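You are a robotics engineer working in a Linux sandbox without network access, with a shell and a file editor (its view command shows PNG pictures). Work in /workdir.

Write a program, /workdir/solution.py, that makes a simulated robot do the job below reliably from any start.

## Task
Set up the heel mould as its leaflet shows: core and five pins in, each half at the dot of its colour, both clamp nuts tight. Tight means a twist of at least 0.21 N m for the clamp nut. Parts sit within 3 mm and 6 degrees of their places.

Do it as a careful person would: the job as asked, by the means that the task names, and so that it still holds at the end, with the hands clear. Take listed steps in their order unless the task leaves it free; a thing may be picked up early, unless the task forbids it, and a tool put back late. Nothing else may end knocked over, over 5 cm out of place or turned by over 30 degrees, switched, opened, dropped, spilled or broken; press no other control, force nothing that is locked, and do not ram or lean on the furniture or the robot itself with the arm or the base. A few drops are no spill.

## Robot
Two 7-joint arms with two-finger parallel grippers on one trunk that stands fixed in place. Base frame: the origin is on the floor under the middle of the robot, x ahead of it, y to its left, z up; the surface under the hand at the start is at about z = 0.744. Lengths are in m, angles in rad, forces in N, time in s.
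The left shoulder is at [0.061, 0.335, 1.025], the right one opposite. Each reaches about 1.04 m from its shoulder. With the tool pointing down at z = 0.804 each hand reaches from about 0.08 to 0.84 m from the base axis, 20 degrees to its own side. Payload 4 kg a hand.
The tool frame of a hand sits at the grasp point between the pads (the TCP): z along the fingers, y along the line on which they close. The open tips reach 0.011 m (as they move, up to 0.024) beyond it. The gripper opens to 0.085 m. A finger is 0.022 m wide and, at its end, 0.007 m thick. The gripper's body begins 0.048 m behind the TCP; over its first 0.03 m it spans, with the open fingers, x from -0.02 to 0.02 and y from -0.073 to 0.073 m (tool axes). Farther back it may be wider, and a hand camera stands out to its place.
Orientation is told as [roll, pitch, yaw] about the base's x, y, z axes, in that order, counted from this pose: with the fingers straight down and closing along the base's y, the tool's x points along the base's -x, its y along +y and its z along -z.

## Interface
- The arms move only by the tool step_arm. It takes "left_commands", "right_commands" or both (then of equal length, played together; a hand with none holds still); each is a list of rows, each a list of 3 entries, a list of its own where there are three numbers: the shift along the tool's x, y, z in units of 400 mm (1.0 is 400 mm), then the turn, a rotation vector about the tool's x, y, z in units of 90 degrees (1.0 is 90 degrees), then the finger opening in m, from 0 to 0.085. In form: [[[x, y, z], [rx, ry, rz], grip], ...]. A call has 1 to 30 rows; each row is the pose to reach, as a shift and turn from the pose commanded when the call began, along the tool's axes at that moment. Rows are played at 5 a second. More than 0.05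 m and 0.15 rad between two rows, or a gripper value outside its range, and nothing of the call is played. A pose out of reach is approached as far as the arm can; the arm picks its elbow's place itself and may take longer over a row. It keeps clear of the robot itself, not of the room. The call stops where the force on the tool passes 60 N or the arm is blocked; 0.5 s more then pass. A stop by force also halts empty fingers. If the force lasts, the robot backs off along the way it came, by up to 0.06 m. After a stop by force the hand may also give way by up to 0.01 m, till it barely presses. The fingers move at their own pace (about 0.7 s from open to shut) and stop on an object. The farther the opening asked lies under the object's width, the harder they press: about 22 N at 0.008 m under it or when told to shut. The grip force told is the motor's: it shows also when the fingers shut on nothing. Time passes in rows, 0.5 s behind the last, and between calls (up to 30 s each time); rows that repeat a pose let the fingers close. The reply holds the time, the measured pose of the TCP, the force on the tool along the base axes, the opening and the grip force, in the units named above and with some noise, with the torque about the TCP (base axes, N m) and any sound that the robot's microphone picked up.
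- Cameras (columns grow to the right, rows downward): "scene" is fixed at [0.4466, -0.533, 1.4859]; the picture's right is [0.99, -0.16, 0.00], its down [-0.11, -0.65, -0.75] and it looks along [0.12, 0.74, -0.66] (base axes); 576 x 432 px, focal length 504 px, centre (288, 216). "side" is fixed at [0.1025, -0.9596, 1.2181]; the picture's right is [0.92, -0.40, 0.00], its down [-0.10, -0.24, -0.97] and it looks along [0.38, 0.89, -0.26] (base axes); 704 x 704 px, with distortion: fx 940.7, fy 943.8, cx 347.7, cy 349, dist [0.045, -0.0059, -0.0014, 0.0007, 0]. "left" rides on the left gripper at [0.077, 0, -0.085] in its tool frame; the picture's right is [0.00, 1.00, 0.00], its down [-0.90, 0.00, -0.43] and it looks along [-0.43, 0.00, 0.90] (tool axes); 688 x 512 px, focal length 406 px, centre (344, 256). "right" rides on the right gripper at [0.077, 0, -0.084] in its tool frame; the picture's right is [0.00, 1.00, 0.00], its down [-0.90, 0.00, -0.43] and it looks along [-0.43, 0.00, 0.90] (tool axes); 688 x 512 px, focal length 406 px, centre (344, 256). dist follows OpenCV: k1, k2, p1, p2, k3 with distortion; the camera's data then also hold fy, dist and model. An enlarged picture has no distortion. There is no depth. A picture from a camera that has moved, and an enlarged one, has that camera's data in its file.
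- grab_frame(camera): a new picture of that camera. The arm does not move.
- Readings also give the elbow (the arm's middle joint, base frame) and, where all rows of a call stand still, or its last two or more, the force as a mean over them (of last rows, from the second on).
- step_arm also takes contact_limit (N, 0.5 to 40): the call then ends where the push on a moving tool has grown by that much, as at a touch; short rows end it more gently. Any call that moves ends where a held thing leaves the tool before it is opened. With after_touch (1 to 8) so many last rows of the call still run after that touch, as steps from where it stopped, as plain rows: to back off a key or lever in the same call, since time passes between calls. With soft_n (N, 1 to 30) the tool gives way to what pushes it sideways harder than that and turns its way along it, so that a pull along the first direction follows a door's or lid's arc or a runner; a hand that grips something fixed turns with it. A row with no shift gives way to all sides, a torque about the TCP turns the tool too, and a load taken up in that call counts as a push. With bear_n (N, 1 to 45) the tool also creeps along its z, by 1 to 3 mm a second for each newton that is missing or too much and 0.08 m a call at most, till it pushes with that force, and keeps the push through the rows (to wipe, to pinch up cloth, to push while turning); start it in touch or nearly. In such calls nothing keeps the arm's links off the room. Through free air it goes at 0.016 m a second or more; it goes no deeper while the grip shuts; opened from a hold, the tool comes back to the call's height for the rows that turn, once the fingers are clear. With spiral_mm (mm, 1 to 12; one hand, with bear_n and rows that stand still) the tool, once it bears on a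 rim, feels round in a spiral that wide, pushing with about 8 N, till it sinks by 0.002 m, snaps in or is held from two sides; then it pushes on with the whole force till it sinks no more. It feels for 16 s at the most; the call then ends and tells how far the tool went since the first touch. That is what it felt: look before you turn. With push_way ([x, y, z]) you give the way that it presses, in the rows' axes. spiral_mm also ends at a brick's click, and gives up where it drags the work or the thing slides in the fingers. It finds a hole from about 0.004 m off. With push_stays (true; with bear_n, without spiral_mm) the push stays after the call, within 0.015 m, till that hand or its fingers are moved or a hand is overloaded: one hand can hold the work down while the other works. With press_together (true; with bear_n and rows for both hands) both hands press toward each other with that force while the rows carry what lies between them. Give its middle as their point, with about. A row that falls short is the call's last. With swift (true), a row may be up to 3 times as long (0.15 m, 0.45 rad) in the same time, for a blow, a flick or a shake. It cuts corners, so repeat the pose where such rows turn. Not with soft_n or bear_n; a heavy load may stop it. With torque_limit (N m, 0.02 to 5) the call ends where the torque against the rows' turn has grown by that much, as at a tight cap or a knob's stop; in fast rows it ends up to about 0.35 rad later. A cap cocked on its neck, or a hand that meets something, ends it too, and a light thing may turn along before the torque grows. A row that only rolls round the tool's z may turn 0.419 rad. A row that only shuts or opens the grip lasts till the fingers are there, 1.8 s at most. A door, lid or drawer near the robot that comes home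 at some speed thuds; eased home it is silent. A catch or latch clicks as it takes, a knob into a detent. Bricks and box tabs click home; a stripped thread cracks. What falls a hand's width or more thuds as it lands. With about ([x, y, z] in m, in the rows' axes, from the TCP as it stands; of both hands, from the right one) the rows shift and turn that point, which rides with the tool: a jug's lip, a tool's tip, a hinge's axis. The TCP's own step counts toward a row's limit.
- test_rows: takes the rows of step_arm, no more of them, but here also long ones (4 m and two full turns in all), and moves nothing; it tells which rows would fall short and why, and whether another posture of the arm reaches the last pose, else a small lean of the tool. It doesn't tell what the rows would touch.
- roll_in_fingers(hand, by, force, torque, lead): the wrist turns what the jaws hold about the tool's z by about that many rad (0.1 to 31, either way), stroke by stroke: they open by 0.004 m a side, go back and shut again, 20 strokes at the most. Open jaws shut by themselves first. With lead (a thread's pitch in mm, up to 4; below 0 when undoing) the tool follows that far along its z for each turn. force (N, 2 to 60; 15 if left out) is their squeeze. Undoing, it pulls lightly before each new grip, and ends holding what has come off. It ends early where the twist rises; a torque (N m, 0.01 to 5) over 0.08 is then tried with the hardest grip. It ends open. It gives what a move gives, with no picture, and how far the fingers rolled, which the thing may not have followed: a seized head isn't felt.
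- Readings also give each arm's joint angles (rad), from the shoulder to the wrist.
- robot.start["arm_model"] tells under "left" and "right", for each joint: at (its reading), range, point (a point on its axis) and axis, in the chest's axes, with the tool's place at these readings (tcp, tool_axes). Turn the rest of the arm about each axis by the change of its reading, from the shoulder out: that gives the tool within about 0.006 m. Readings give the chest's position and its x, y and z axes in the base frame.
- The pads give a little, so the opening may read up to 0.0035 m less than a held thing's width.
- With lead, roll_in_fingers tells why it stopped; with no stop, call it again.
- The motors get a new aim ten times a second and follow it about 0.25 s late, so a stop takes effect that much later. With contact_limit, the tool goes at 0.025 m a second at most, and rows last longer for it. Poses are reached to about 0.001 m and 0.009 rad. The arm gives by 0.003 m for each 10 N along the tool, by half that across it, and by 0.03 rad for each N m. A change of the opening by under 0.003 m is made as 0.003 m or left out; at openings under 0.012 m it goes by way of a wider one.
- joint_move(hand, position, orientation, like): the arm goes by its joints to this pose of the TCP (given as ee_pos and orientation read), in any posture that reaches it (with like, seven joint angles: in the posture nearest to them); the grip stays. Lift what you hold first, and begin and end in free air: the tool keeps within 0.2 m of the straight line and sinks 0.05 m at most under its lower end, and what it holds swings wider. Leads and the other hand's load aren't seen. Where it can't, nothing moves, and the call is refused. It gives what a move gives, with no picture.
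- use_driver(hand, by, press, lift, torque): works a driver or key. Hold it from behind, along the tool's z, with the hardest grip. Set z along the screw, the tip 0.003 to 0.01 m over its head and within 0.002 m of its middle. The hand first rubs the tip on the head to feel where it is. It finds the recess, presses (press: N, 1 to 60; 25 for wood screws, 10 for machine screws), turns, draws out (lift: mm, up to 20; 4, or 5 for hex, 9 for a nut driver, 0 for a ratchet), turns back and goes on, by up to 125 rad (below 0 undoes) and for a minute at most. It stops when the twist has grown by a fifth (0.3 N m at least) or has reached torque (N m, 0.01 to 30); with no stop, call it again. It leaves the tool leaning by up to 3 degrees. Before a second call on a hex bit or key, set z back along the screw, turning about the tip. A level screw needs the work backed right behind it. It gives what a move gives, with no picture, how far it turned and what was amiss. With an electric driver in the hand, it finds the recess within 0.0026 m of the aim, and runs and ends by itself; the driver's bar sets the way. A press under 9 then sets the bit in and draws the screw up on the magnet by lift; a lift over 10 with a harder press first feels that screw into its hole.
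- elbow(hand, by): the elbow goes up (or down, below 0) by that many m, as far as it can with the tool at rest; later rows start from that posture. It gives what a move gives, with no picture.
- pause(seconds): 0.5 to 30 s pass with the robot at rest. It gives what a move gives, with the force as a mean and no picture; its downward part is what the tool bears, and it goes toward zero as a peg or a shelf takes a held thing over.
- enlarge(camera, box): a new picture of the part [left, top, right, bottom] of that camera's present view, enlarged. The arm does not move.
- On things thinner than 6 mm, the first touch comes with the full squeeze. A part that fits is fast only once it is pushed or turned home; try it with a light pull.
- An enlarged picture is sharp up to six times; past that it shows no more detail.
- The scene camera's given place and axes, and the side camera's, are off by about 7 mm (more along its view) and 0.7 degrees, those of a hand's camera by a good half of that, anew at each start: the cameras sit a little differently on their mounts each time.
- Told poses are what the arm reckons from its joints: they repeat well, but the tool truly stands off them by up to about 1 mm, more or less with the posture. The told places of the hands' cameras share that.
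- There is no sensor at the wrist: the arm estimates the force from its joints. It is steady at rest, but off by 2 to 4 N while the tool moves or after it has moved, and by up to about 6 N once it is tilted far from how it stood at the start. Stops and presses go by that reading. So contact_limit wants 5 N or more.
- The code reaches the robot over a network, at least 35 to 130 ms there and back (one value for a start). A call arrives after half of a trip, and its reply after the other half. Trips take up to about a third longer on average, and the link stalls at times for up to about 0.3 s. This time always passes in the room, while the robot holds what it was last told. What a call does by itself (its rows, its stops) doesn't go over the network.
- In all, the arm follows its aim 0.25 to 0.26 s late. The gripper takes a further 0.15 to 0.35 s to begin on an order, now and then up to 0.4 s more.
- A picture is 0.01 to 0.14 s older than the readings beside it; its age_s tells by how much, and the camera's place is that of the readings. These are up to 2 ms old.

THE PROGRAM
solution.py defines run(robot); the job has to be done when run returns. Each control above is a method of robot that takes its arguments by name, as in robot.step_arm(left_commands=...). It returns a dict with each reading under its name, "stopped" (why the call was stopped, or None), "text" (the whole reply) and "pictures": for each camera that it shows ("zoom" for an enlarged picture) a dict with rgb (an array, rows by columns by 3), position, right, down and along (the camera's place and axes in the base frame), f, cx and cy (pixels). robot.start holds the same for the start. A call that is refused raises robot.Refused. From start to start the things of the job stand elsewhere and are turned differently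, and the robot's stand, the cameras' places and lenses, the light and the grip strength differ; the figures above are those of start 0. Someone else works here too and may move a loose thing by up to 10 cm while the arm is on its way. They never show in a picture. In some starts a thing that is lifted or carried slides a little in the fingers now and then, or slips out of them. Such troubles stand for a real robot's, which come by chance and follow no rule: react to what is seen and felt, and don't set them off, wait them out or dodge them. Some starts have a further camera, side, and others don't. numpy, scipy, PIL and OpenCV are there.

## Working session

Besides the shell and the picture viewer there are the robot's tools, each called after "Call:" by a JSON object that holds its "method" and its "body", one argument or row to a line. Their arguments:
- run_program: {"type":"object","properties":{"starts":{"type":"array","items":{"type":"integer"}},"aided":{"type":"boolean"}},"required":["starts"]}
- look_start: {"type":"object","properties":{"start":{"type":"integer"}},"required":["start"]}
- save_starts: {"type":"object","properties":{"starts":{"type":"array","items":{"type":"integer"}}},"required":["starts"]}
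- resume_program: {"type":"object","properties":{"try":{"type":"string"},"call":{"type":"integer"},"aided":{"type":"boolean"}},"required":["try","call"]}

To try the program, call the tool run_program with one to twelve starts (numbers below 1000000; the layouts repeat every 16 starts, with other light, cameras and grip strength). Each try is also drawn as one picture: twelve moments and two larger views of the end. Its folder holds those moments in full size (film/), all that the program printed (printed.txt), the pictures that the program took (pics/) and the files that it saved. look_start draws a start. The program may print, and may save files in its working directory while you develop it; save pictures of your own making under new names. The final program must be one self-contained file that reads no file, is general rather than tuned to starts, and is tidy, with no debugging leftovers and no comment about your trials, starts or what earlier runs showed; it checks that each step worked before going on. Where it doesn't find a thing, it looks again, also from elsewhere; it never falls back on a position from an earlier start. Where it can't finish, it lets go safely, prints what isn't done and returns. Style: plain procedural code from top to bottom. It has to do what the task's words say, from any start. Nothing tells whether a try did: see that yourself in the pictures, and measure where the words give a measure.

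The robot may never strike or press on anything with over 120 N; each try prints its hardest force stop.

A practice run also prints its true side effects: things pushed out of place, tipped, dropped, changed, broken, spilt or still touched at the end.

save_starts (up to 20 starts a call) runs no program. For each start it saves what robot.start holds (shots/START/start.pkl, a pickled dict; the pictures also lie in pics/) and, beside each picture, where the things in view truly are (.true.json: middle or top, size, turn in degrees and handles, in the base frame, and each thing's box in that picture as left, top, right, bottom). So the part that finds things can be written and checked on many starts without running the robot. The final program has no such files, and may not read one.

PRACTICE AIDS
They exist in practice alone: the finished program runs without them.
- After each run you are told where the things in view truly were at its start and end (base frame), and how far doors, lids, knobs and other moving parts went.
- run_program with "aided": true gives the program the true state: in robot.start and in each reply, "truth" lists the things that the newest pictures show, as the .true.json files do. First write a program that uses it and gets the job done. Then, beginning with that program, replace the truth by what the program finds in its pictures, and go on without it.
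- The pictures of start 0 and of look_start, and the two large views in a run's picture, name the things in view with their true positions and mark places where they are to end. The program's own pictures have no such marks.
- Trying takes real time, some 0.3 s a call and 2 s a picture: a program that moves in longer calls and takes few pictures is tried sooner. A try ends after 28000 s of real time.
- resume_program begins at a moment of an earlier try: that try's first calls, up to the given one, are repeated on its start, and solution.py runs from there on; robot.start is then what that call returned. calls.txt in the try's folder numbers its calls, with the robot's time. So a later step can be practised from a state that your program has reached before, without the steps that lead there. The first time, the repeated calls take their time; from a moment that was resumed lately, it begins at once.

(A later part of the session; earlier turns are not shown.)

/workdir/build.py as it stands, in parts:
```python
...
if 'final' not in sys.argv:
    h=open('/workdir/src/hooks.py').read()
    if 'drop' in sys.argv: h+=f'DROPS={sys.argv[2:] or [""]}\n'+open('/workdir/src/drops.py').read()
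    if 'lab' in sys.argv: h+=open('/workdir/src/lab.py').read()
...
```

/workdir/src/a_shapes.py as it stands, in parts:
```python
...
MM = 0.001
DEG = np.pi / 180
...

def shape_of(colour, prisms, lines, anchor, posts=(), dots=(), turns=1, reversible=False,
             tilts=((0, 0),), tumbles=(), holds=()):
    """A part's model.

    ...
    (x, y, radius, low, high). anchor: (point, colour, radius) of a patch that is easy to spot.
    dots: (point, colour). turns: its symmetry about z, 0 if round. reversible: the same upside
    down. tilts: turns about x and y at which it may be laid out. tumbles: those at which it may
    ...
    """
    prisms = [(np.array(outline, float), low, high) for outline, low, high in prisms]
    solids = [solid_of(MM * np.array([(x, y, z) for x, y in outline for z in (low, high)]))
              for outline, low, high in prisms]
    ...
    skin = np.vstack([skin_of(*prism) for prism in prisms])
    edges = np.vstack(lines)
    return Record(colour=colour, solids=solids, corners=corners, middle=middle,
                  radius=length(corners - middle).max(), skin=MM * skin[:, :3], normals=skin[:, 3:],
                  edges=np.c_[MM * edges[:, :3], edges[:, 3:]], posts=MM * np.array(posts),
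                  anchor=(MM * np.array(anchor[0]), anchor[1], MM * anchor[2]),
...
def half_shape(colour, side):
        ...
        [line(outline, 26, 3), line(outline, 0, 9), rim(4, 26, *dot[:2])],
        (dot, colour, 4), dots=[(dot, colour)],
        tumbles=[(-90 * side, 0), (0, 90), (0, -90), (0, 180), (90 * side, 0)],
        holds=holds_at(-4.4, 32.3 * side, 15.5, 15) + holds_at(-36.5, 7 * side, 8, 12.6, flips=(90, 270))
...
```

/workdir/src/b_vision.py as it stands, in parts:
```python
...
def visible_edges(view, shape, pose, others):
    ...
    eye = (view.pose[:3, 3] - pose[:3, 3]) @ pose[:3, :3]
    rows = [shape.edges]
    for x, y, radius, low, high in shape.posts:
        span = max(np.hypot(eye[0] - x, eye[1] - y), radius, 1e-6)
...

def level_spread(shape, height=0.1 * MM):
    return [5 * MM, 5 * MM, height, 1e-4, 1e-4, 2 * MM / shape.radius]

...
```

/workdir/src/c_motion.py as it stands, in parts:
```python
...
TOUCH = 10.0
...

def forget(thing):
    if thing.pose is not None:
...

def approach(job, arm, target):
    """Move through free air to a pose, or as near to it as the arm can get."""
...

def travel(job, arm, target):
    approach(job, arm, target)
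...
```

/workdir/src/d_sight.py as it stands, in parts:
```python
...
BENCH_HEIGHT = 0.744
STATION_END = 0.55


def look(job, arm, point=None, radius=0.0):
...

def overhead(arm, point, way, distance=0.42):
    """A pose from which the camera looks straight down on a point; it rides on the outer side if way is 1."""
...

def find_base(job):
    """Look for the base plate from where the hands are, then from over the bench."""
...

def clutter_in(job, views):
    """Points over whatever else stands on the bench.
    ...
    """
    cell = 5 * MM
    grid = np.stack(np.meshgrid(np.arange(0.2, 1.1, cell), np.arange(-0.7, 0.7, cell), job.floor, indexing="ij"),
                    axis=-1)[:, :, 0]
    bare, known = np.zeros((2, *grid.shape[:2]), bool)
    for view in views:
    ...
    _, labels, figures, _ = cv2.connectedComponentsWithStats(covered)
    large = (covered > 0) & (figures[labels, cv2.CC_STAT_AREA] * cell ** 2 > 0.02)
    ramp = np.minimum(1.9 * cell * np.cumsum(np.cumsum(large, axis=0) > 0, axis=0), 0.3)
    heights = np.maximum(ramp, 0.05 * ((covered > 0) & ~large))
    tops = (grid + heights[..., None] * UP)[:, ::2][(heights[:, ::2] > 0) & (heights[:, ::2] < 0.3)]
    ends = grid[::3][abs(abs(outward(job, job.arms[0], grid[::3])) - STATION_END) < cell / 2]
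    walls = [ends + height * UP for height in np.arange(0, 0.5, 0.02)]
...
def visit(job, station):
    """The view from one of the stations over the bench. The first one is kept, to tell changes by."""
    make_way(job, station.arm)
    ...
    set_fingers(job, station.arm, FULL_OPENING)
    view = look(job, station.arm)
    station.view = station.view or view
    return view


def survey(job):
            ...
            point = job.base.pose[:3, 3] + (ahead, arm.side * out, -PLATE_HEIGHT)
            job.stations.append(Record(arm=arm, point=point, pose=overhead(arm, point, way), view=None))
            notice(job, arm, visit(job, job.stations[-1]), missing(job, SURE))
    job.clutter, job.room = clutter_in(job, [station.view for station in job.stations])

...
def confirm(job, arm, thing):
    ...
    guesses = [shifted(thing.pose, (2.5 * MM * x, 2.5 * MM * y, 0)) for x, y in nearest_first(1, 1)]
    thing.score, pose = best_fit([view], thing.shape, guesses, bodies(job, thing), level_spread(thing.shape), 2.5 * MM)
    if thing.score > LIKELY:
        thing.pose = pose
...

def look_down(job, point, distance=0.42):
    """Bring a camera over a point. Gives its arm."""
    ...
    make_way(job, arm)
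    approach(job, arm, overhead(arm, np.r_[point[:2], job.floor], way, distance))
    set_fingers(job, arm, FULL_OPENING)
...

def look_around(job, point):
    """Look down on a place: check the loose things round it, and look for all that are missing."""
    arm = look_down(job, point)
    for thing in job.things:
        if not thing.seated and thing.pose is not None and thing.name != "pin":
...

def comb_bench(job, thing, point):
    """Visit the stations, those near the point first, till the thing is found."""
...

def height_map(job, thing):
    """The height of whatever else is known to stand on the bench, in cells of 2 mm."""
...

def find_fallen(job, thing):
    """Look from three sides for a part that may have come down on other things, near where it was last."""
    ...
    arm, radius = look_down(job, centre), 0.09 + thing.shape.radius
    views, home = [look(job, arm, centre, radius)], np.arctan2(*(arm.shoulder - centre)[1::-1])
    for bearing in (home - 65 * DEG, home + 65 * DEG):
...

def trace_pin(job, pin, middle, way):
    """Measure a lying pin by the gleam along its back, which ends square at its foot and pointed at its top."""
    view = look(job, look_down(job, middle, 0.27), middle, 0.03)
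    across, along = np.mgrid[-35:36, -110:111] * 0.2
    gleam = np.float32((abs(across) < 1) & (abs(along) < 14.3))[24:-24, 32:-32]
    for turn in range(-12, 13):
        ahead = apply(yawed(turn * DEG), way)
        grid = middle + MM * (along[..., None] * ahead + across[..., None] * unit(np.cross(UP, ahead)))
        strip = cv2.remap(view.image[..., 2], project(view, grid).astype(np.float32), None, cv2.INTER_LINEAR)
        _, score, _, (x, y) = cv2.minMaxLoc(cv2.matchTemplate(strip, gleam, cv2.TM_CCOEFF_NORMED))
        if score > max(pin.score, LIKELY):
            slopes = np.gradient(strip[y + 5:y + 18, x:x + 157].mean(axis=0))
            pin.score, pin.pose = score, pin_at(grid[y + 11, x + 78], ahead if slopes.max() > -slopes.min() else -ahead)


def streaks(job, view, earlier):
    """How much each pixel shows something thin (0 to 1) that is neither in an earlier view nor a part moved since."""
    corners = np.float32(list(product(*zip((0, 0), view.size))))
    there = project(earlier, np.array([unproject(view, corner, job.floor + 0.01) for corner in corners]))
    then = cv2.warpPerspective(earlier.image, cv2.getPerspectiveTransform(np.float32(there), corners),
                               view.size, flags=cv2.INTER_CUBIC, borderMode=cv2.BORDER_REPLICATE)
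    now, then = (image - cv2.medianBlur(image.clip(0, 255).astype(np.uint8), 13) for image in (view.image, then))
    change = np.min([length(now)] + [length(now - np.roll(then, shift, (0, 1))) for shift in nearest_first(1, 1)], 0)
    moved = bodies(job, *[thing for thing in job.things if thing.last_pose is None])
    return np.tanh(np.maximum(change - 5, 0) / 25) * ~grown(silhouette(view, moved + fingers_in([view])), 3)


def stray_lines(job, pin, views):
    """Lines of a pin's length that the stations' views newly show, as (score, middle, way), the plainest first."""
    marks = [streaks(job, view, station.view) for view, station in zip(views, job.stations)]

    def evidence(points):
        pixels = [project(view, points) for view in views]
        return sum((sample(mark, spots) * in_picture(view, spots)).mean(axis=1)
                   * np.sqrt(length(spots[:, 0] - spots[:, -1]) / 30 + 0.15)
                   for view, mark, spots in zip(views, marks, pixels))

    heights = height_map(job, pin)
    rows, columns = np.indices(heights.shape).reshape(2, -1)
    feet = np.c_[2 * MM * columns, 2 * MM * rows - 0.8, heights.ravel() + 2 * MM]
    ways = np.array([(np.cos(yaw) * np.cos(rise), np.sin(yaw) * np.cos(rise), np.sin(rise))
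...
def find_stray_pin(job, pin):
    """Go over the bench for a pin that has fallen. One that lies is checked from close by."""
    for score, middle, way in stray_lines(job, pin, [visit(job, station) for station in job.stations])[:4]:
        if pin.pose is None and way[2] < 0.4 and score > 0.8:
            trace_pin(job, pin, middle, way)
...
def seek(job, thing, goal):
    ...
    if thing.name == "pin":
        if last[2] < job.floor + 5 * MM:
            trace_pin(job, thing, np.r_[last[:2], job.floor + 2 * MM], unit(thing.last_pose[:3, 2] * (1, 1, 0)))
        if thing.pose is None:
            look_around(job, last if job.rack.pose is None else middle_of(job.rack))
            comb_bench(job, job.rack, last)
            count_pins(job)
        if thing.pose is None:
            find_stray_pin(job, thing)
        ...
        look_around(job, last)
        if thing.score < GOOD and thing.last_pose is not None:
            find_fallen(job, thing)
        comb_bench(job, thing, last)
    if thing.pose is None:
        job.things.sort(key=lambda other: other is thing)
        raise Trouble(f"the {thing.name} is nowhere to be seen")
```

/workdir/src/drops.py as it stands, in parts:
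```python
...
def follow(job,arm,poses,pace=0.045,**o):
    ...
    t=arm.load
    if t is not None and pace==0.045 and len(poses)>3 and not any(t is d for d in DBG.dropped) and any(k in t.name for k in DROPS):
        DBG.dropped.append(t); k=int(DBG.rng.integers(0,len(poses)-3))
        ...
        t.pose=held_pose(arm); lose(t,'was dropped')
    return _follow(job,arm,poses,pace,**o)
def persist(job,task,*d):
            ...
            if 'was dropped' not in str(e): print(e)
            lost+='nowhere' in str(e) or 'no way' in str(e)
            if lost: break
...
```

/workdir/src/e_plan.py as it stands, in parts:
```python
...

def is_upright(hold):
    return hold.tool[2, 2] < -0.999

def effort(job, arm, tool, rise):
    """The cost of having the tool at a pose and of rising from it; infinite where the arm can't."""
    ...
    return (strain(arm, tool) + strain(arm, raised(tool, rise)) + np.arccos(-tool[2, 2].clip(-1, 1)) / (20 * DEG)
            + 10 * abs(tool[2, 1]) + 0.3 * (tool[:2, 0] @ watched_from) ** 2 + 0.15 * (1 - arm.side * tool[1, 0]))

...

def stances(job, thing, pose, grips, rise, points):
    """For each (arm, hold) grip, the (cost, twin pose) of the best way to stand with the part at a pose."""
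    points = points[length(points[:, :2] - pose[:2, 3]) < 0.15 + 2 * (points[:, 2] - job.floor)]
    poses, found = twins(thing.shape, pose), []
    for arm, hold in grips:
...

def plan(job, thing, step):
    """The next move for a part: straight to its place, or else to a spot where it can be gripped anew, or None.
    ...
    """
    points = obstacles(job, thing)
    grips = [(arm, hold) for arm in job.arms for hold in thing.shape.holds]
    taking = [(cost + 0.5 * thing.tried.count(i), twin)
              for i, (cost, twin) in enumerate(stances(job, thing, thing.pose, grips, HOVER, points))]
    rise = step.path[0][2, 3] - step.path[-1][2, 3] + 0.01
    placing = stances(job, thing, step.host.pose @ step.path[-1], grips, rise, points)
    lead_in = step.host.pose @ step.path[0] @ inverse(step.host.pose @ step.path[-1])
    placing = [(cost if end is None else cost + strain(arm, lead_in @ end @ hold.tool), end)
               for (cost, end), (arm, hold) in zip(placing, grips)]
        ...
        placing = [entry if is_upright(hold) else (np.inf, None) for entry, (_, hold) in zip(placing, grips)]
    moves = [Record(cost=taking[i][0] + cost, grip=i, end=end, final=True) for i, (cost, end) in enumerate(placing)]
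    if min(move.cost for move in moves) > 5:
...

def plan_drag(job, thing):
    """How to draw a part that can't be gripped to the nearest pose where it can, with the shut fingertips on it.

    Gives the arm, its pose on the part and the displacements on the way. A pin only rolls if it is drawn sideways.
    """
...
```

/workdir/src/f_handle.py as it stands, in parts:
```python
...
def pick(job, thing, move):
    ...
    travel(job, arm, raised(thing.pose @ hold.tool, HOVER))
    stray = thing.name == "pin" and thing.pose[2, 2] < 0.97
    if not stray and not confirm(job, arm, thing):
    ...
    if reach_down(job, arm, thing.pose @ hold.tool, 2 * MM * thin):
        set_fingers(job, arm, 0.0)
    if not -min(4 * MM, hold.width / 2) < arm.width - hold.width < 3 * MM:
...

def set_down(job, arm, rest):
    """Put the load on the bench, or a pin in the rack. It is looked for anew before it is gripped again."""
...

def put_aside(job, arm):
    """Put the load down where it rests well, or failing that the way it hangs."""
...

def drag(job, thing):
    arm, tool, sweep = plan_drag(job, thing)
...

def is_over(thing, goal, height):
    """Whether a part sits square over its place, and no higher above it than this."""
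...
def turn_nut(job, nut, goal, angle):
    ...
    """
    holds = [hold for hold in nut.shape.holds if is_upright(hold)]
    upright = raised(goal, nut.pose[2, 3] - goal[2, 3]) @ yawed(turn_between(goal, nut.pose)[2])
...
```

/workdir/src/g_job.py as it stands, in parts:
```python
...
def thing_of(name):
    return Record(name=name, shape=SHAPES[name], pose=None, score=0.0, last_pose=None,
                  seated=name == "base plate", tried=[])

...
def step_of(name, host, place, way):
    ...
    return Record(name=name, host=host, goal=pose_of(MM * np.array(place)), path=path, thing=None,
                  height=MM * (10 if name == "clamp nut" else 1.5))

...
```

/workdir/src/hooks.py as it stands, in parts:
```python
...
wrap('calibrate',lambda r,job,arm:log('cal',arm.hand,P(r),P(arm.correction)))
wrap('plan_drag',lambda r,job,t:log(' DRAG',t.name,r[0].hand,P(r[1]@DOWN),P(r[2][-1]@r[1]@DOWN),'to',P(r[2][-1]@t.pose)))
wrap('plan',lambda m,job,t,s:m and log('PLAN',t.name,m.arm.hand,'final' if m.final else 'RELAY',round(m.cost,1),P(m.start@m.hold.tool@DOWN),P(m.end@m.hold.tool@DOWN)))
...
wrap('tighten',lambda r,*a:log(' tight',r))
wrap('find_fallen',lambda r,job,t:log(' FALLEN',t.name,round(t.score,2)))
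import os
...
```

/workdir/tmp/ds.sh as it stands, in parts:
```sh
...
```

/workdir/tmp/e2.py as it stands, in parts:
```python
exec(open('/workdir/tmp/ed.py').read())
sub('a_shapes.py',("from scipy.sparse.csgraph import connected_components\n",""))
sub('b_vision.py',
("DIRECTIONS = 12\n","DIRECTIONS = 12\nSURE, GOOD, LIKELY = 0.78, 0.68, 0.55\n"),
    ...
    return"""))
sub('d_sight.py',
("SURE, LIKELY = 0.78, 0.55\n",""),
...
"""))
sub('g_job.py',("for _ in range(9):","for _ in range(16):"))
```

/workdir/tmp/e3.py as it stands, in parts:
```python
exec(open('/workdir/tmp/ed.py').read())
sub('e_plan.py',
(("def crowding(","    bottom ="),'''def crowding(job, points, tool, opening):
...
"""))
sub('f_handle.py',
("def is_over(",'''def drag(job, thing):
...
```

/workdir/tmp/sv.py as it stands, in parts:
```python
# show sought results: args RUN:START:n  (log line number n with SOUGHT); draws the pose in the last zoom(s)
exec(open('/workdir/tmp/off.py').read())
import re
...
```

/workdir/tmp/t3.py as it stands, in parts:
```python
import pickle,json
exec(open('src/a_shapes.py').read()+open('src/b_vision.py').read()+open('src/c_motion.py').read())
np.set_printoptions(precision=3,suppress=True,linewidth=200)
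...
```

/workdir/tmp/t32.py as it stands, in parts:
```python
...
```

View /workdir/tmp/a.png

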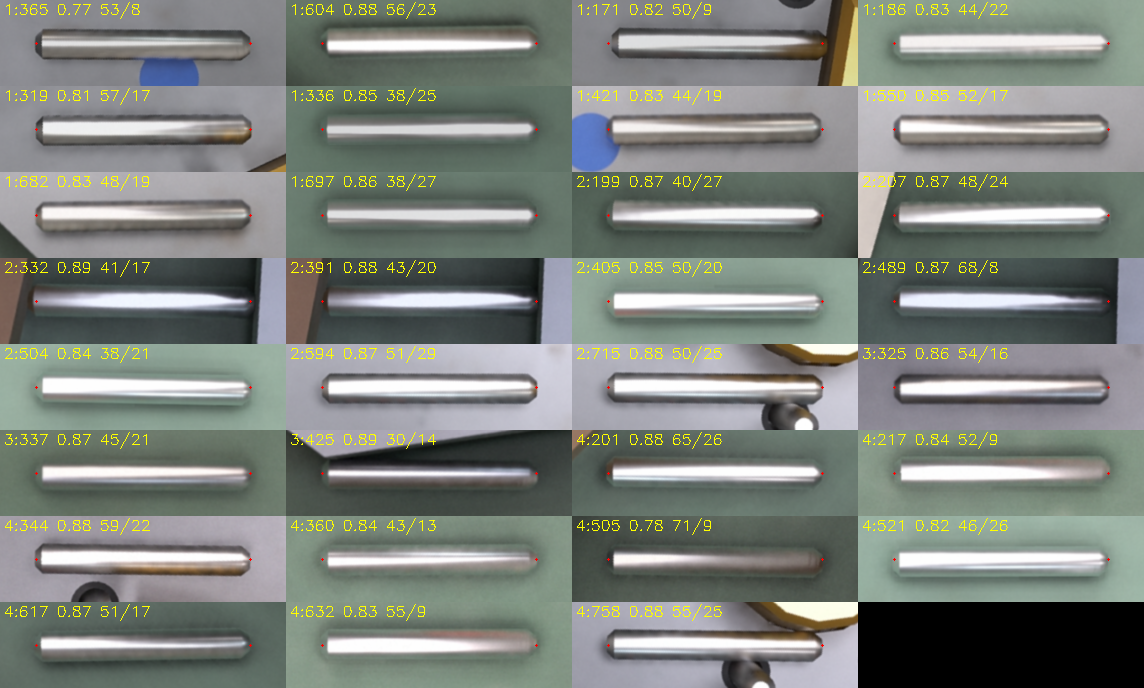

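```bash
cd /workdir && export OMP_NUM_THREADS=1 OPENBLAS_NUM_THREADS=1 && cat > tmp/e4.py <<'EOF'
exec(open('/workdir/tmp/ed.py').read())
sub('a_shapes.py',
("""turns=1, reversible=False,
             tilts=((0, 0),), tumbles=(), holds=()):""","""underside=(), turns=1, reversible=False,
             tilts=((0, 0),), tumbles=(), holds=()):"""),
(("    dots: (point, colour). turns",'    """\n    prisms ='),"""    dots: (point, colour). underside: the edges to go by when it is upside down. turns: its
    symmetry about z, 0 if round. reversible: the same upside down. tilts: turns about x and y at
    which it may be laid out. tumbles: those at which it may also rest after a fall, the handiest
    first. holds: the ways to grip it.
"""),
("    edges = np.vstack(lines)\n","    edges, underside = (np.vstack(rows) * (MM, MM, MM, 1, 1, 1) for rows in (lines, underside or lines))\n"),
("edges=np.c_[MM * edges[:, :3], edges[:, 3:]], posts","edges=edges, underside=underside, posts"),
("""        (dot, colour, 4), dots=[(dot, colour)],
""","""        (dot, colour, 4), dots=[(dot, colour)], underside=[line(outline, 0, 3), line(outline, 26, 9)],
        posts=[(x, y, 0, 2, 26) for x, y in outline if abs(y) in (0, 39.7)],
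"""))
sub('b_vision.py',("    rows = [shape.edges]\n","    rows = [shape.edges if pose[2, 2] > -0.5 else shape.underside]\n"),
("""def level_spread(shape, height=0.1 * MM):
    return [5 * MM, 5 * MM, height, 1e-4, 1e-4, 2 * MM / shape.radius]""","""def level_spread(shape, height=0.1 * MM, tilt=1e-4):
    return [5 * MM, 5 * MM, height, tilt, tilt, 2 * MM / shape.radius]"""))
sub('c_motion.py',
(("def approach(","def travel("),'''def raise_elbow(job, arm):
    """The elbow swings aside as the wrist rolls. Bring it back up, soon if it swings out, where a wall may be."""
    _, inward, sag = (posture(arm, arm.tool).elbow - arm.elbow) * (1, -arm.side, 1)
    if sag > 0.08 or inward > 0.05:
        take_readings(arm, job.robot.elbow(hand=arm.hand, by=float(max(sag, 0.02))))


def approach(job, arm, target):
    """Move through free air to a pose, or as near to it as the arm can get."""
    for _ in range(3):
        if close_to(arm.tool, target, 3 * MM, 0.02):
            return
        poses = route(job, arm, target)
        for first in range(0, len(poses), 8):
            raise_elbow(job, arm)
            if follow(job, arm, poses[first:first + 8]):
                raise Trouble(f"the {arm.hand} hand was stopped on its way")


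'''))
sub('d_sight.py',
(("def overhead(","def find_base"),'''def overhead(arm, point, way, distance=0.42, slant=0.0):
    """A pose from which the camera looks down on a point; it rides on the outer side if way is 1."""
    return within_reach(arm, gazing(arm, point, distance, way * arm.side * 90 * DEG, slant))


'''),
("def look_down(job, point, distance=0.42):","def look_down(job, point, distance, slant=0.0):"),
("job.floor], way, distance))","job.floor], way, distance, slant))"),
("    arm = look_down(job, point)\n","    arm = look_down(job, point, 0.42, 20 * DEG)\n"),
("""    thing.score, pose = best_fit([view], thing.shape, guesses, bodies(job, thing), level_spread(thing.shape), 2.5 * MM)
""","""    spread = level_spread(thing.shape, tilt=1e-4 if abs(thing.pose[2, :3]).max() > 0.998 else 0.05)
    thing.score, pose = best_fit([view], thing.shape, guesses, bodies(job, thing), spread, 2.5 * MM)
"""),
(("def find_fallen(","    views, home ="),'''def find_fallen(job, thing, point):
    """Look from three sides for a part that may have come down on other things, near a point."""
    centre = np.r_[point[:2], job.floor + 0.02]
    arm, radius = look_down(job, centre, 0.42), 0.09 + thing.shape.radius
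'''),
(("def trace_pin(","    def evidence"),'''def trace_pin(job, pin, middle, way):
    """Measure a lying pin by the gleam along its back, which ends sharply at its foot and fades at its top."""
    view = look(job, look_down(job, middle, 0.27), middle, 0.03)
    across, along = np.mgrid[-35:36, -140:141] * 0.2 * MM
    for turn in range(-15, 16):
        ahead = apply(yawed(turn * DEG), way)
        grid = middle + along[..., None] * ahead + across[..., None] * unit(np.cross(UP, ahead))
        strip = sample(view.image[..., 2], project(view, grid))
        ridge = np.maximum(strip - np.maximum(np.roll(strip, 8, axis=0), np.roll(strip, -8, axis=0)), 0)
        _, score, _, (x, y) = cv2.minMaxLoc(cv2.blur(ridge / (ridge + 20), (143, 3))[10:-10, 80:-80])
        if score > max(pin.score, GOOD):
            slopes = np.gradient(strip[y + 5:y + 16, x:x + 161].mean(axis=0))
            foot_first = slopes[:20].max() > -slopes[-20:].min()
            pin.score, pin.pose = score, pin_at(grid[y + 10, x + 80], ahead if foot_first else -ahead)


def now_and_then(job, station):
    """A station's latest picture, its first one laid over that, and the pixels free of fingers and moved parts."""
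    first, view = station.views[0], station.views[-1]
    corners = np.float32(list(product(*zip((0, 0), view.size))))
    there = project(first, np.array([unproject(view, corner, job.floor + 0.01) for corner in corners]))
    then = cv2.warpPerspective(first.image, cv2.getPerspectiveTransform(np.float32(there), corners),
                               view.size, flags=cv2.INTER_CUBIC, borderMode=cv2.BORDER_REPLICATE)
    moved = bodies(job, *[thing for thing in job.things if thing.last_pose is None or thing.score < GOOD])
    return view.image, then, ~grown(silhouette(view, moved + fingers_in([view])), 3)


def greatest_change(job, shape):
    """The point where the stations newly show the most of a part's colour."""
    grid, evidence = bench_grid(job.floor + 0.025), 0
    for station in job.stations:
        view, (now, then, free) = station.views[-1], now_and_then(job, station)
        changed = length(now - then * np.median(now / (then + 1))) > 40
        pixels = project(view, grid)
        evidence += sample(changed & free & mask_of(view, shape.colour), pixels) & in_picture(view, pixels)
    x, y = cv2.minMaxLoc(cv2.GaussianBlur(np.float32(evidence), (0, 0), 0.5 * shape.radius / CELL))[3]
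    return grid[y, x]


def streaks(job, station):
    """How much each pixel of a station's latest view newly shows something thin, from 0 to 1."""
    *images, free = now_and_then(job, station)
    now, then = (image - cv2.medianBlur(image.clip(0, 255).astype(np.uint8), 13) for image in images)
    change = np.min([length(now)] + [length(now - np.roll(then, shift, (0, 1))) for shift in nearest_first(1, 1)], 0)
    return np.tanh(np.maximum(change - 5, 0) / 25) * free


def stray_lines(job, pin):
    """Lines of a pin's length that the stations newly show, as (score, middle, way), the plainest first."""
    views, marks = zip(*[(station.views[-1], streaks(job, station)) for station in job.stations])

'''),
("""    for score, middle, way in stray_lines(job, pin, [visit(job, station) for station in job.stations])[:4]:
""","""    for station in job.stations:
        visit(job, station)
    for score, middle, way in stray_lines(job, pin)[:4]:
"""),
("""        if thing.score < GOOD and thing.last_pose is not None:
            find_fallen(job, thing)
        comb_bench(job, thing, last)
""","""        comb_bench(job, thing, last)
        if thing.score < GOOD and thing.last_pose is not None:
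            find_fallen(job, thing, greatest_change(job, thing.shape))
            if thing.score < GOOD:
                find_fallen(job, thing, last)
"""),
("The first one is kept, to tell changes by.","The first one is kept as well, to tell changes by."),
("""    view = look(job, station.arm)
    station.view = station.view or view
    return view
""","""    station.views[1:] = [look(job, station.arm)]
    return station.views[-1]
"""),
("way), view=None))","way), views=[]))"),("[station.view for station in job.stations]","[station.views[0] for station in job.stations]"),
(("    cell = 5 * MM\n","    bare, known ="),"    grid = bench_grid(job.floor)\n"),
("* cell ** 2","* CELL ** 2"),("1.9 * cell *","1.9 * CELL *"),("< cell / 2","< CELL / 2"),
("STATION_END = 0.55\n","STATION_END = 0.55\nCELL = 5 * MM\n"),
("def clutter_in(",'''def bench_grid(height):
    x, y = np.mgrid[0.2:1.1:CELL, -0.7:0.7:CELL]
    return np.stack([x, y, np.full_like(x, height)], axis=-1)


def clutter_in('''),
("if thing.last_pose is None or thing.score < GOOD]","if thing.last_pose is None], *missing(job, GOOD)"),
)
sub('e_plan.py',
(("def is_upright","def effort"),'''def lean_of(hold):
    return np.arccos(np.clip(-hold.tool[2, 2], -1, 1))


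'''),
(("    taking = [(cost + 0.5","    rise = step"),'''    for pose in leeway(thing):
        taking = [(cost + 0.5 * thing.tried.count(i), twin)
                  for i, (cost, twin) in enumerate(stances(job, thing, pose, grips, HOVER, points))]
        if ranked(taking)[-1][0] < np.inf:
            break
    else:
        return None
'''),
(("    placing = [(cost if end is None","    moves = [Record(cost=taking"),'''    placing = [(np.inf if end is None or lean_of(hold) > step.lean else cost + strain(arm, lead_in @ end @ hold.tool), end)
               for (cost, end), (arm, hold) in zip(placing, grips)]
'''),
("def plan(job",'''def leeway(thing):
    """Poses that will do for gripping a part, its own first; a lying pin can be caught a little beside or askew."""
    if thing.name != "pin" or abs(thing.pose[2, 2]) > 0.5:
        return [thing.pose]
    middle, side = middle_of(thing), unit(np.cross(UP, thing.pose[:3, 2]))
    return [pose_of(middle + aside * MM * side, turn * 5 * DEG * UP) @ shifted(thing.pose, -middle)
            for aside, turn in nearest_first(3, 3)]


def plan(job'''),
(("    Gives the arm, its pose on the part",""),'''    Gives the arm, its pose on the part and the displacements on the way. A pin that is drawn sideways soon rolls off.
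    """
    points, heights, skin = obstacles(job, thing), height_map(job, thing), apply(thing.pose, thing.shape.skin)
    spot = skin[np.argmax(3 * skin[:, 2] - length((skin - skin.mean(0))[:, :2]))]
    points, heading = around(job, points, spot), yawed(np.arctan2(thing.pose[1, 2], thing.pose[0, 2]))

    def cost_of(arm, tool):
        return effort(job, arm, tool, HOVER) + crowding(job, points, tool, 0)

    tips = [spot + apply(heading, MM * np.array([6 * x, 5 * y, 0])) for x, y in nearest_first(3, 1)]
    touches = [(cost_of(arm, hold.tool) + length(tip - spot) / 0.005, arm, hold.tool)
               for tip in tips if length(skin - tip).min() < 5.5 * MM
               for arm, hold in product(job.arms, holds_at(*tip / MM, 0, (0, 12, 30), range(0, 360, 15)))]
    touches = [touch for touch in ranked(touches)[-150:] if touch[0] < np.inf]
    grips = list(product(job.arms, thing.shape.holds))
    for x, y, turn in nearest_first(6, 1 if thing.name == "pin" else 6, 3)[1:] if touches else ():
        shift = apply(heading, 0.012 * np.array([x, y, 0]))
        sweep = [pose_of(spot + share * shift, share * turn * 20 * DEG * UP) @ pose_of(-spot)
                 for share in np.linspace(0, 1, 5)]
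        overlaps = [(sample(heights, cell_of(apply(move, skin))) > skin[:, 2] + 2 * MM).sum() for move in sweep]
        if max(overlaps) > 1.3 * overlaps[0]:
            continue
        if ranked(stances(job, thing, sweep[-1] @ thing.pose, grips, HOVER, points))[-1][0] < 3.5:
            cost, arm, tool = ranked((cost + cost_of(arm, sweep[2] @ tool) + cost_of(arm, sweep[4] @ tool), arm, tool)
                                     for cost, arm, tool in touches)[-1]
            if cost < np.inf:
                return arm, tool, sweep
    raise Trouble(f"there is no way to get at the {thing.name}")
'''),
("    points = points[length(points[:, :2] - pose[:2, 3]) < 0.15 + 2 * (points[:, 2] - job.floor)]\n    poses, found = twins(thing.shape, pose), []","    points, poses, found = around(job, points, pose[:3, 3]), twins(thing.shape, pose), []"),
("def stances(",'''def around(job, points, spot):
    """Those of the points that a hand at work on the spot could meet."""
    return points[length(points[:, :2] - spot[:2]) < 0.15 + 2 * (points[:, 2] - job.floor)]


def stances('''),
("            + 10 * abs(tool[2, 1]) + 0.3 *","            + 10 * max(out[1] - 0.35, 0) + 10 * abs(tool[2, 1])\n            + 0.3 *"))
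sub('f_handle.py',
(("    stray = thing.name","        set_fingers(job, arm, 0.0)"),'''    lying = thing.name == "pin" and abs(thing.pose[2, 2]) < 0.5
    if (thing.name != "pin" or thing.pose[2, 2] > 0.9) and not confirm(job, arm, thing):
        raise Trouble(f"the {thing.name} isn't where it was")
    if reach_down(job, arm, thing.pose @ hold.tool, lying * (2 * MM + 15 * MM * abs(thing.pose[2, 2]))):
'''),
("if is_upright(hold)]","if lean_of(hold) < DEG]"))
sub('g_job.py',("""height=MM * (10 if name == "clamp nut" else 1.5))""","""height=MM * (10 if name == "clamp nut" else 1.5),
                  lean=DEG * {"clamp nut": 1, "sprue bush": 91}.get(name, 31))"""))
sub('drops.py',(("    if t is not None and pace","    return _follow"),'''    if t is not None and not any(t is d for d in DBG.dropped) and any(k in t.name for k in DROPS) and (pace==0.008 and DBG.rng.random()<0.15 or pace==0.045 and len(poses)>3):
        DBG.dropped.append(t); k=int(DBG.rng.integers(0,min(4,len(poses)-2))) if len(poses)>3 else 1
        _follow(job,arm,poses[:k]); unload(arm); arm.opening=min(0.085,arm.gripped+0.006)
        _follow(job,arm,poses[k:min(k+5,len(poses)-1)] or [arm.aim]*3); log(' DROP',t.name,k,len(poses),P(inverse(job.base.pose)@t.pose))
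        t.pose=held_pose(arm); lose(t,'was dropped')
'''))
sub('hooks.py',("lambda r,job,t:log(' FALLEN',t.name,round(t.score,2))","lambda r,job,t,p:log(' FALLEN',t.name,round(t.score,2),np.round(p*1e3),t.pose is not None and np.round(middle_of(t)*1e3))"))
EOF
python3 tmp/e4.py && python3 build.py drop && time python3 tmp/t32.py 26:2:715 26:4:758 26:3:425
```

```text
1916 lines
26:2:715 [20.823 14.626  1.98 ] [-0.23  -0.973 -0.   ]
(np.float64(43.64096492332666), 0.004, (0.0, 0.0))
26:4:758 [24.598 13.901  1.995] [-0.471 -0.882  0.   ]
None
(577.9 -45.1 788.0 | 0.0 -0.0 -75.0) (594.3 -40.4 788.0 | 0.0 -0.0 -75.0)
26:3:425 [-83.982  79.291 -20.178] [ 0.989  0.146 -0.   ]
None
there is no way to get at the pin
real	0m32.191s
user	0m32.067s
sys	0m0.099s
```

```bash
cd /workdir && export OMP_NUM_THREADS=1 OPENBLAS_NUM_THREADS=1 && python3 - <<'EOF'
exec(open('tmp/off.py').read())
seen={}; ims=[]
for d in sorted(glob.glob('runs/01[5-9]_*')+glob.glob('runs/02[06]_*')):
    try: r=Run(int(d.split('/')[-1][:3]),int(d.split('start')[1]))
    except Exception: continue
    seen[int(d.split('start')[1])%16]=r
for k in sorted(seen):
    j=seen[k].job; pts=obstacles(j); c=j.base.pose[:3,3]; im=np.zeros((210,340,3),np.uint8)
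    for x,y,z in pts[np.argsort(pts[:,2])]: cv2.circle(im,(int(170-(y-c[1])*600),int(150-(x-c[0])*600)),1,(int(min(255,60+(z-j.floor)*3000)),)*2+(255,),-1)
    cv2.putText(im,str(k),(3,205),0,.7,(0,255,0),2); cv2.rectangle(im,(0,0),(339,209),(0,255,0)); ims.append(im)
while len(ims)%4: ims.append(im*0)
cv2.imwrite('tmp/a.png',np.vstack([np.hstack(ims[i:i+4]) for i in range(0,len(ims),4)]))
EOF
```

```text
(no output)
```

View /workdir/tmp/a.png

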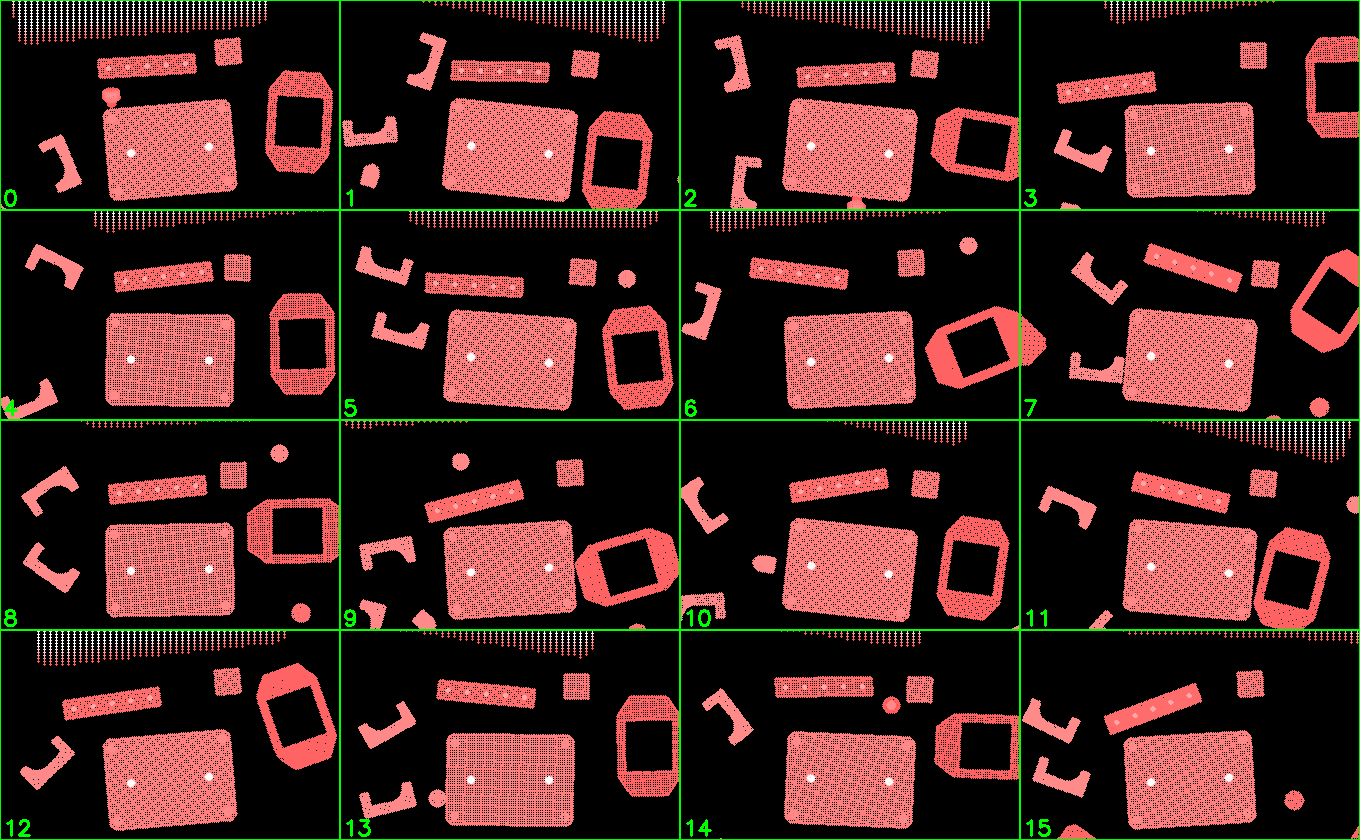

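```bash
cd /workdir && export OMP_NUM_THREADS=1 OPENBLAS_NUM_THREADS=1 && cat > tmp/e5.py <<'EOF'
exec(open('/workdir/tmp/ed.py').read())
sub('c_motion.py',("def forget(thing):",'''def is_lying_pin(thing):
    return thing.name == "pin" and abs(thing.pose[2, 2]) < 0.5


def forget(thing):'''))
sub('d_sight.py',
("def height_map(job, thing):","def height_map(job, *left_out):"),("    points = obstacles(job, thing)\n","    points = obstacles(job, *left_out)\n"),
(("        if last[2] < job.floor + 5 * MM:","        if thing.pose is None:\n            find_stray"),"""        look_around(job, last if job.rack.pose is None else middle_of(job.rack))
        comb_bench(job, job.rack, last)
        count_pins(job)
"""),
(("def look_around","def comb_bench"),'''def loose_things(job):
    return [thing for thing in job.things if not thing.seated and thing.pose is not None and thing.name != "pin"]


def look_around(job, point):
    """Look down on a place: check the loose things round it, and look for all that are missing."""
    arm = look_down(job, point, 0.42, 20 * DEG)
    for thing in loose_things(job):
        if length((middle_of(thing) - point)[:2]) < 0.1 + thing.shape.radius / 2:
            confirm(job, arm, thing)
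    notice(job, arm, look(job, arm), missing(job))


'''))
sub('e_plan.py',
('''    if thing.name != "pin" or abs(thing.pose[2, 2]) > 0.5:''','''    if not is_lying_pin(thing):'''),
(("def plan_drag",""),'''def plan_drag(job, thing, will_do):
    """How to draw a thing, with the shut fingertips on it, to the nearest pose that will do.

    Gives the arm, its pose on the thing and the displacements on the way, or None.
    The rack takes its pins along; a pin that is drawn sideways soon rolls off.
    """
    moving = [thing] + [pin for pin in named(job, "pin") if thing is job.rack and not pin.seated]
    heights, skin = height_map(job, *moving), apply(thing.pose, thing.shape.skin)
    spot = skin[np.argmax(3 * skin[:, 2] - length((skin - skin.mean(0))[:, :2]))]
    at_first, later = (around(job, obstacles(job, *left_out), spot) for left_out in ([thing], moving))
    way = thing.pose[:2, 2 if abs(thing.pose[2, 2]) < 0.5 else 0]
    heading = yawed(np.arctan2(way[1], way[0]))

    def cost_of(arm, tool, points):
        return effort(job, arm, tool, HOVER) + crowding(job, points, tool, 0)

    tips = [shifted(heading, spot) @ pose_of((6 * MM * x, 5 * MM * y, 0)) for x, y in nearest_first(3, 1)]
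    tips = [tip for tip in tips if length(skin - tip[:3, 3]).min() < 5.5 * MM]
    touches = [(cost_of(arm, tip @ hold.tool, at_first) + length(tip[:3, 3] - spot) / 0.005, arm, tip @ hold.tool)
               for arm, tip, hold in product(job.arms, tips, holds_at(0, 0, 0, 0, (0, 12, 30), range(0, 360, 15)))]
    touches = [touch for touch in ranked(touches)[-150:] if touch[0] < np.inf]
    for x, y, turn in nearest_first(6, 1 if thing.name == "pin" else 6, 3 * (thing is not job.rack))[1:]:
        shift = apply(heading, 0.012 * np.array([x, y, 0]))
        sweep = [pose_of(spot + share * shift, share * turn * 20 * DEG * UP) @ pose_of(-spot)
                 for share in np.linspace(0, 1, 5)]
        overlaps = [(sample(heights, cell_of(apply(move, skin))) > skin[:, 2] + 2 * MM).sum() for move in sweep]
        if touches and max(overlaps) <= 1.3 * overlaps[0] and will_do(sweep[-1] @ thing.pose):
            cost, arm, tool = ranked((cost + sum(cost_of(arm, pose, later) for pose in sweep[2::2] @ tool), arm, tool)
                                     for cost, arm, tool in touches)[-1]
            if cost < np.inf:
                return arm, tool, sweep
    return None
'''))
sub('f_handle.py',
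('''    lying = thing.name == "pin" and abs(thing.pose[2, 2]) < 0.5\n''',''),("lying * (2","is_lying_pin(thing) * (2"),
(("def set_down(","def put_aside"),'''def left_at(job, thing, pose):
    """Note about where a thing was left. It is measured anew before it is gripped again, a lying pin at once."""
    thing.pose = pose
    lying, middle = is_lying_pin(thing), middle_of(thing)
    forget(thing)
    if lying:
        trace_pin(job, thing, middle, pose[:3, 2])


def set_down(job, arm, rest):
    """Put the load on the bench, or a pin in the rack."""
    thing = arm.load
    if thing.name == "pin" and abs(rest[2, 2]) > 0.9:
        put_in(job, arm, [raised(rest, 7 * MM), rest])
    else:
        make_way(job, arm, rest[:3, 3])
        travel(job, arm, raised(rest, 0.02) @ arm.hold)
        lower(job, arm, [raised(rest, -MM)])
        let_go(job, arm)
    left_at(job, thing, rest)


'''),
(("def drag(","def is_over"),'''def drag(job, thing, will_do):
    """Draw a thing over the bench to a pose that will do. Tells whether there was a way."""
    way = plan_drag(job, thing, will_do)
    if way is None:
        return False
    arm, tool, sweep = way
    make_way(job, arm, tool[:3, 3])
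    set_fingers(job, arm, 0.0)
    travel(job, arm, raised(tool, HOVER))
    if reach_down(job, arm, tool, 3 * MM):
        follow(job, arm, [arm.aim] * 3 + [move @ arm.aim for move in sweep], 0.004,
               bear_n=TOUCH, push_way=(-arm.aim[2, :3]).tolist())
    lift_off(job, arm)
    left_at(job, thing, sweep[-1] @ thing.pose)
    return True


def make_room(job, thing):
    """Draw a part that can't be gripped into the open, or else a loose neighbour a little away from it."""
    points, grips = obstacles(job, thing), list(product(job.arms, thing.shape.holds))
    if drag(job, thing, lambda pose: ranked(stances(job, thing, pose, grips, HOVER, points))[-1][0] < 3.5):
        return
    tree = cKDTree(apply(thing.pose, thing.shape.skin))

    def gap(other, pose):
        return tree.query(apply(pose, other.shape.skin))[0].min()

    for near, other in ranked((gap(other, other.pose), other) for other in loose_things(job))[::-1]:
        if other is not thing and near < 0.03 and other.nudges < 2 and drag(
                job, other, lambda pose: close_to(pose, other.pose, 0.018, DEG) and gap(other, pose) > near + 0.008):
            other.nudges += 1
            forget(thing)
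            return
    lose(thing, "is out of the fingers' reach")


'''),
("        drag(job, thing)\n        return","        make_room(job, thing)\n        return"))
sub('g_job.py',("tried=[])","tried=[], nudges=0)"))
sub('hooks.py',("wrap('plan_drag',lambda r,job,t:log(","wrap('plan_drag',lambda r,job,t,w:r and log("))
sub('drops.py',("'no way' in str(e)","'reach' in str(e)"))
EOF
python3 tmp/e5.py && python3 build.py drop && cat > tmp/t34.py <<'EOF'
exec(open('tmp/off.py').read())
r=Run(26,3); j=r.at(425); t=[t for t in j.things if t.name=='pin' and not t.seated][0]; t.pose=j.base.pose@pin_at(np.array([-83.98,79.29,-20.18])*MM,np.array([.989,.146,0]))
def drag(job,th,w):
    t0=time.time(); x=plan_drag(job,th,w); print(th.name,x and (P(x[1]@DOWN),P(x[2][-1]@x[1]@DOWN)),time.time()-t0); return x is not None
make_room(j,t)
EOF
python3 tmp/t34.py
```

```text
1952 lines
pin None 9.488811492919922
pin rack ('(764.0 199.6 775.5 | -0.0 -12.0 -51.9)', '(775.9 201.3 775.5 | -0.0 -12.0 -51.9)') 4.809438943862915
```

Call:
{"method": "run_program", "body": {
  "starts": [3],
  "aided": true
}}

```text
start 3: the program ran to its end; ended at 1731 s after 1214 calls; force stops 0; side effects: none; picture: runs/027_start3/film.png
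truly, at the start (base frame, m): pocket core middle [0.557, 0.257, 0.747], turned -103.0 degrees; core pin middle [0.758, 0.262, 0.754], turned -83.0 degrees; core pin middle [0.762, 0.23, 0.754], turned -83.0 degrees; core pin middle [0.766, 0.198, 0.754], turned -83.0 degrees; core pin middle [0.77, 0.166, 0.754], turned -83.0 degrees; core pin middle [0.774, 0.135, 0.754], turned -83.0 degrees; chase frame middle [0.767, -0.188, 0.74], turned 2.0 degrees; red dot mould half middle [0.661, 0.237, 0.747], turned -113.0 degrees; blue dot mould half middle [0.759, 0.385, 0.747], turned 179.0 degrees; top plate middle [0.574, 0.47, 0.741], turned -51.0 degrees; sprue bush middle [0.54, 0.022, 0.747], turned -138.0 degrees; clamp nut middle [0.461, -0.055, 0.743], turned -54.0 degrees; clamp nut middle [0.45, -0.114, 0.743], turned -169.0 degrees; core pin rack middle [0.766, 0.198, 0.742], turned -83.0 degrees
truly, at the end (base frame, m): pocket core middle [0.663, 0.063, 0.757], turned -88.0 degrees; core pin middle [0.679, 0.08, 0.759], turned -111.0 degrees; core pin middle [0.644, 0.079, 0.759], turned 31.0 degrees; core pin middle [0.663, 0.038, 0.759], turned 61.0 degrees; core pin middle [0.679, 0.048, 0.759], turned -13.0 degrees; core pin middle [0.646, 0.047, 0.759], turned 93.0 degrees; chase frame middle [0.663, 0.059, 0.762], turned -88.0 degrees; red dot mould half middle [0.642, 0.058, 0.769], turned -88.0 degrees; blue dot mould half middle [0.683, 0.06, 0.769], turned -88.0 degrees; top plate middle [0.662, 0.059, 0.789], turned -88.0 degrees; sprue bush middle [0.662, 0.059, 0.795], turned -72.0 degrees; clamp nut middle [0.664, -0.006, 0.812], turned -87.0 degrees; clamp nut middle [0.66, 0.124, 0.812], turned -37.0 degrees; red block heel middle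 [0.613, -0.362, 0.756], turned -76.0 degrees; red block heel middle [0.698, -0.36, 0.756], turned -108.0 degrees; gold trim plate middle [0.762, -0.288, 0.738], turned -73.0 degrees
```

```bash
cd /workdir && tmp/ds.sh 27 | head -50; cat > tmp/el.py <<'EOF'
exec(open('tmp/off.py').read())
for d in sorted(glob.glob(f'runs/{int(sys.argv[1]):03d}_*')):
    r=Run(int(d.split('/')[-1][:3]),int(d.split('start')[1]))
    print(d[9:],[round(max(outward(r.job,a,np.array(c[2][a.hand+'_elbow'])) for c in r.C if isinstance(c[2],dict) and 'left_elbow' in c[2]),2).item() for a in r.job.arms],sum(c[0]=='elbow' for c in r.C),end='; ')
EOF
python3 tmp/el.py 27
```

```text
== 027_start3 [1214 1731s] cpu 148 tight: 
   [190 262s] inspect pin False 0.84 (-1.1 0.7 0.1 | 0.8 6.5 0)
   [260 331s] inspect pin False 0.81 (-1.2 1 -0.3 | 1.4 6.2 0.1)
   [350 475s] STUCK (0 0.6 3.5 | 0.2 0.3 0.1) [-0.1, 0.5, 2.3]
   [357 479s] STUCK (0.2 1 2.6 | 0.3 0.4 -0.1) [0.2, 0.3, 4.2]
   [367 486s] STUCK (0.2 0.4 2.4 | 0.1 0.1 0) [-0.1, 1.2, 1.5]
   [397 524s] inspect pin False 0.81 (-0.8 0.9 -0.3 | 1.4 6 0.1)
   [457 589s] inspect pin False 0.82 (-0.8 1 -0.4 | 1.9 6.2 0.1)
   [556 734s] inspect pin False 0.82 (-1.2 0.8 -0.5 | 1.8 6.4 0.1)
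   [617 800s] inspect pin False 0.79 (-0.9 0.9 -0.4 | 1.9 6.2 0.1)
   [733 958s] DRAG pin rack left (766.1 200.7 775.9 | 0 -12 -51.9) (777.9 202.4 775.9 | 0 -12 -51.9) to (777.3 201.4 734
   [855 1172s] STUCK (0 0.4 3 | -0.1 0.2 -0.1) [1.4, 0.8, 5.3]
   [1029 1424s] load blue half 0.62 (-1.4 -0.6 2.1 | -0.4 0.3 1.6) SLID
start3 [0.41, 0.42] 6; 
```

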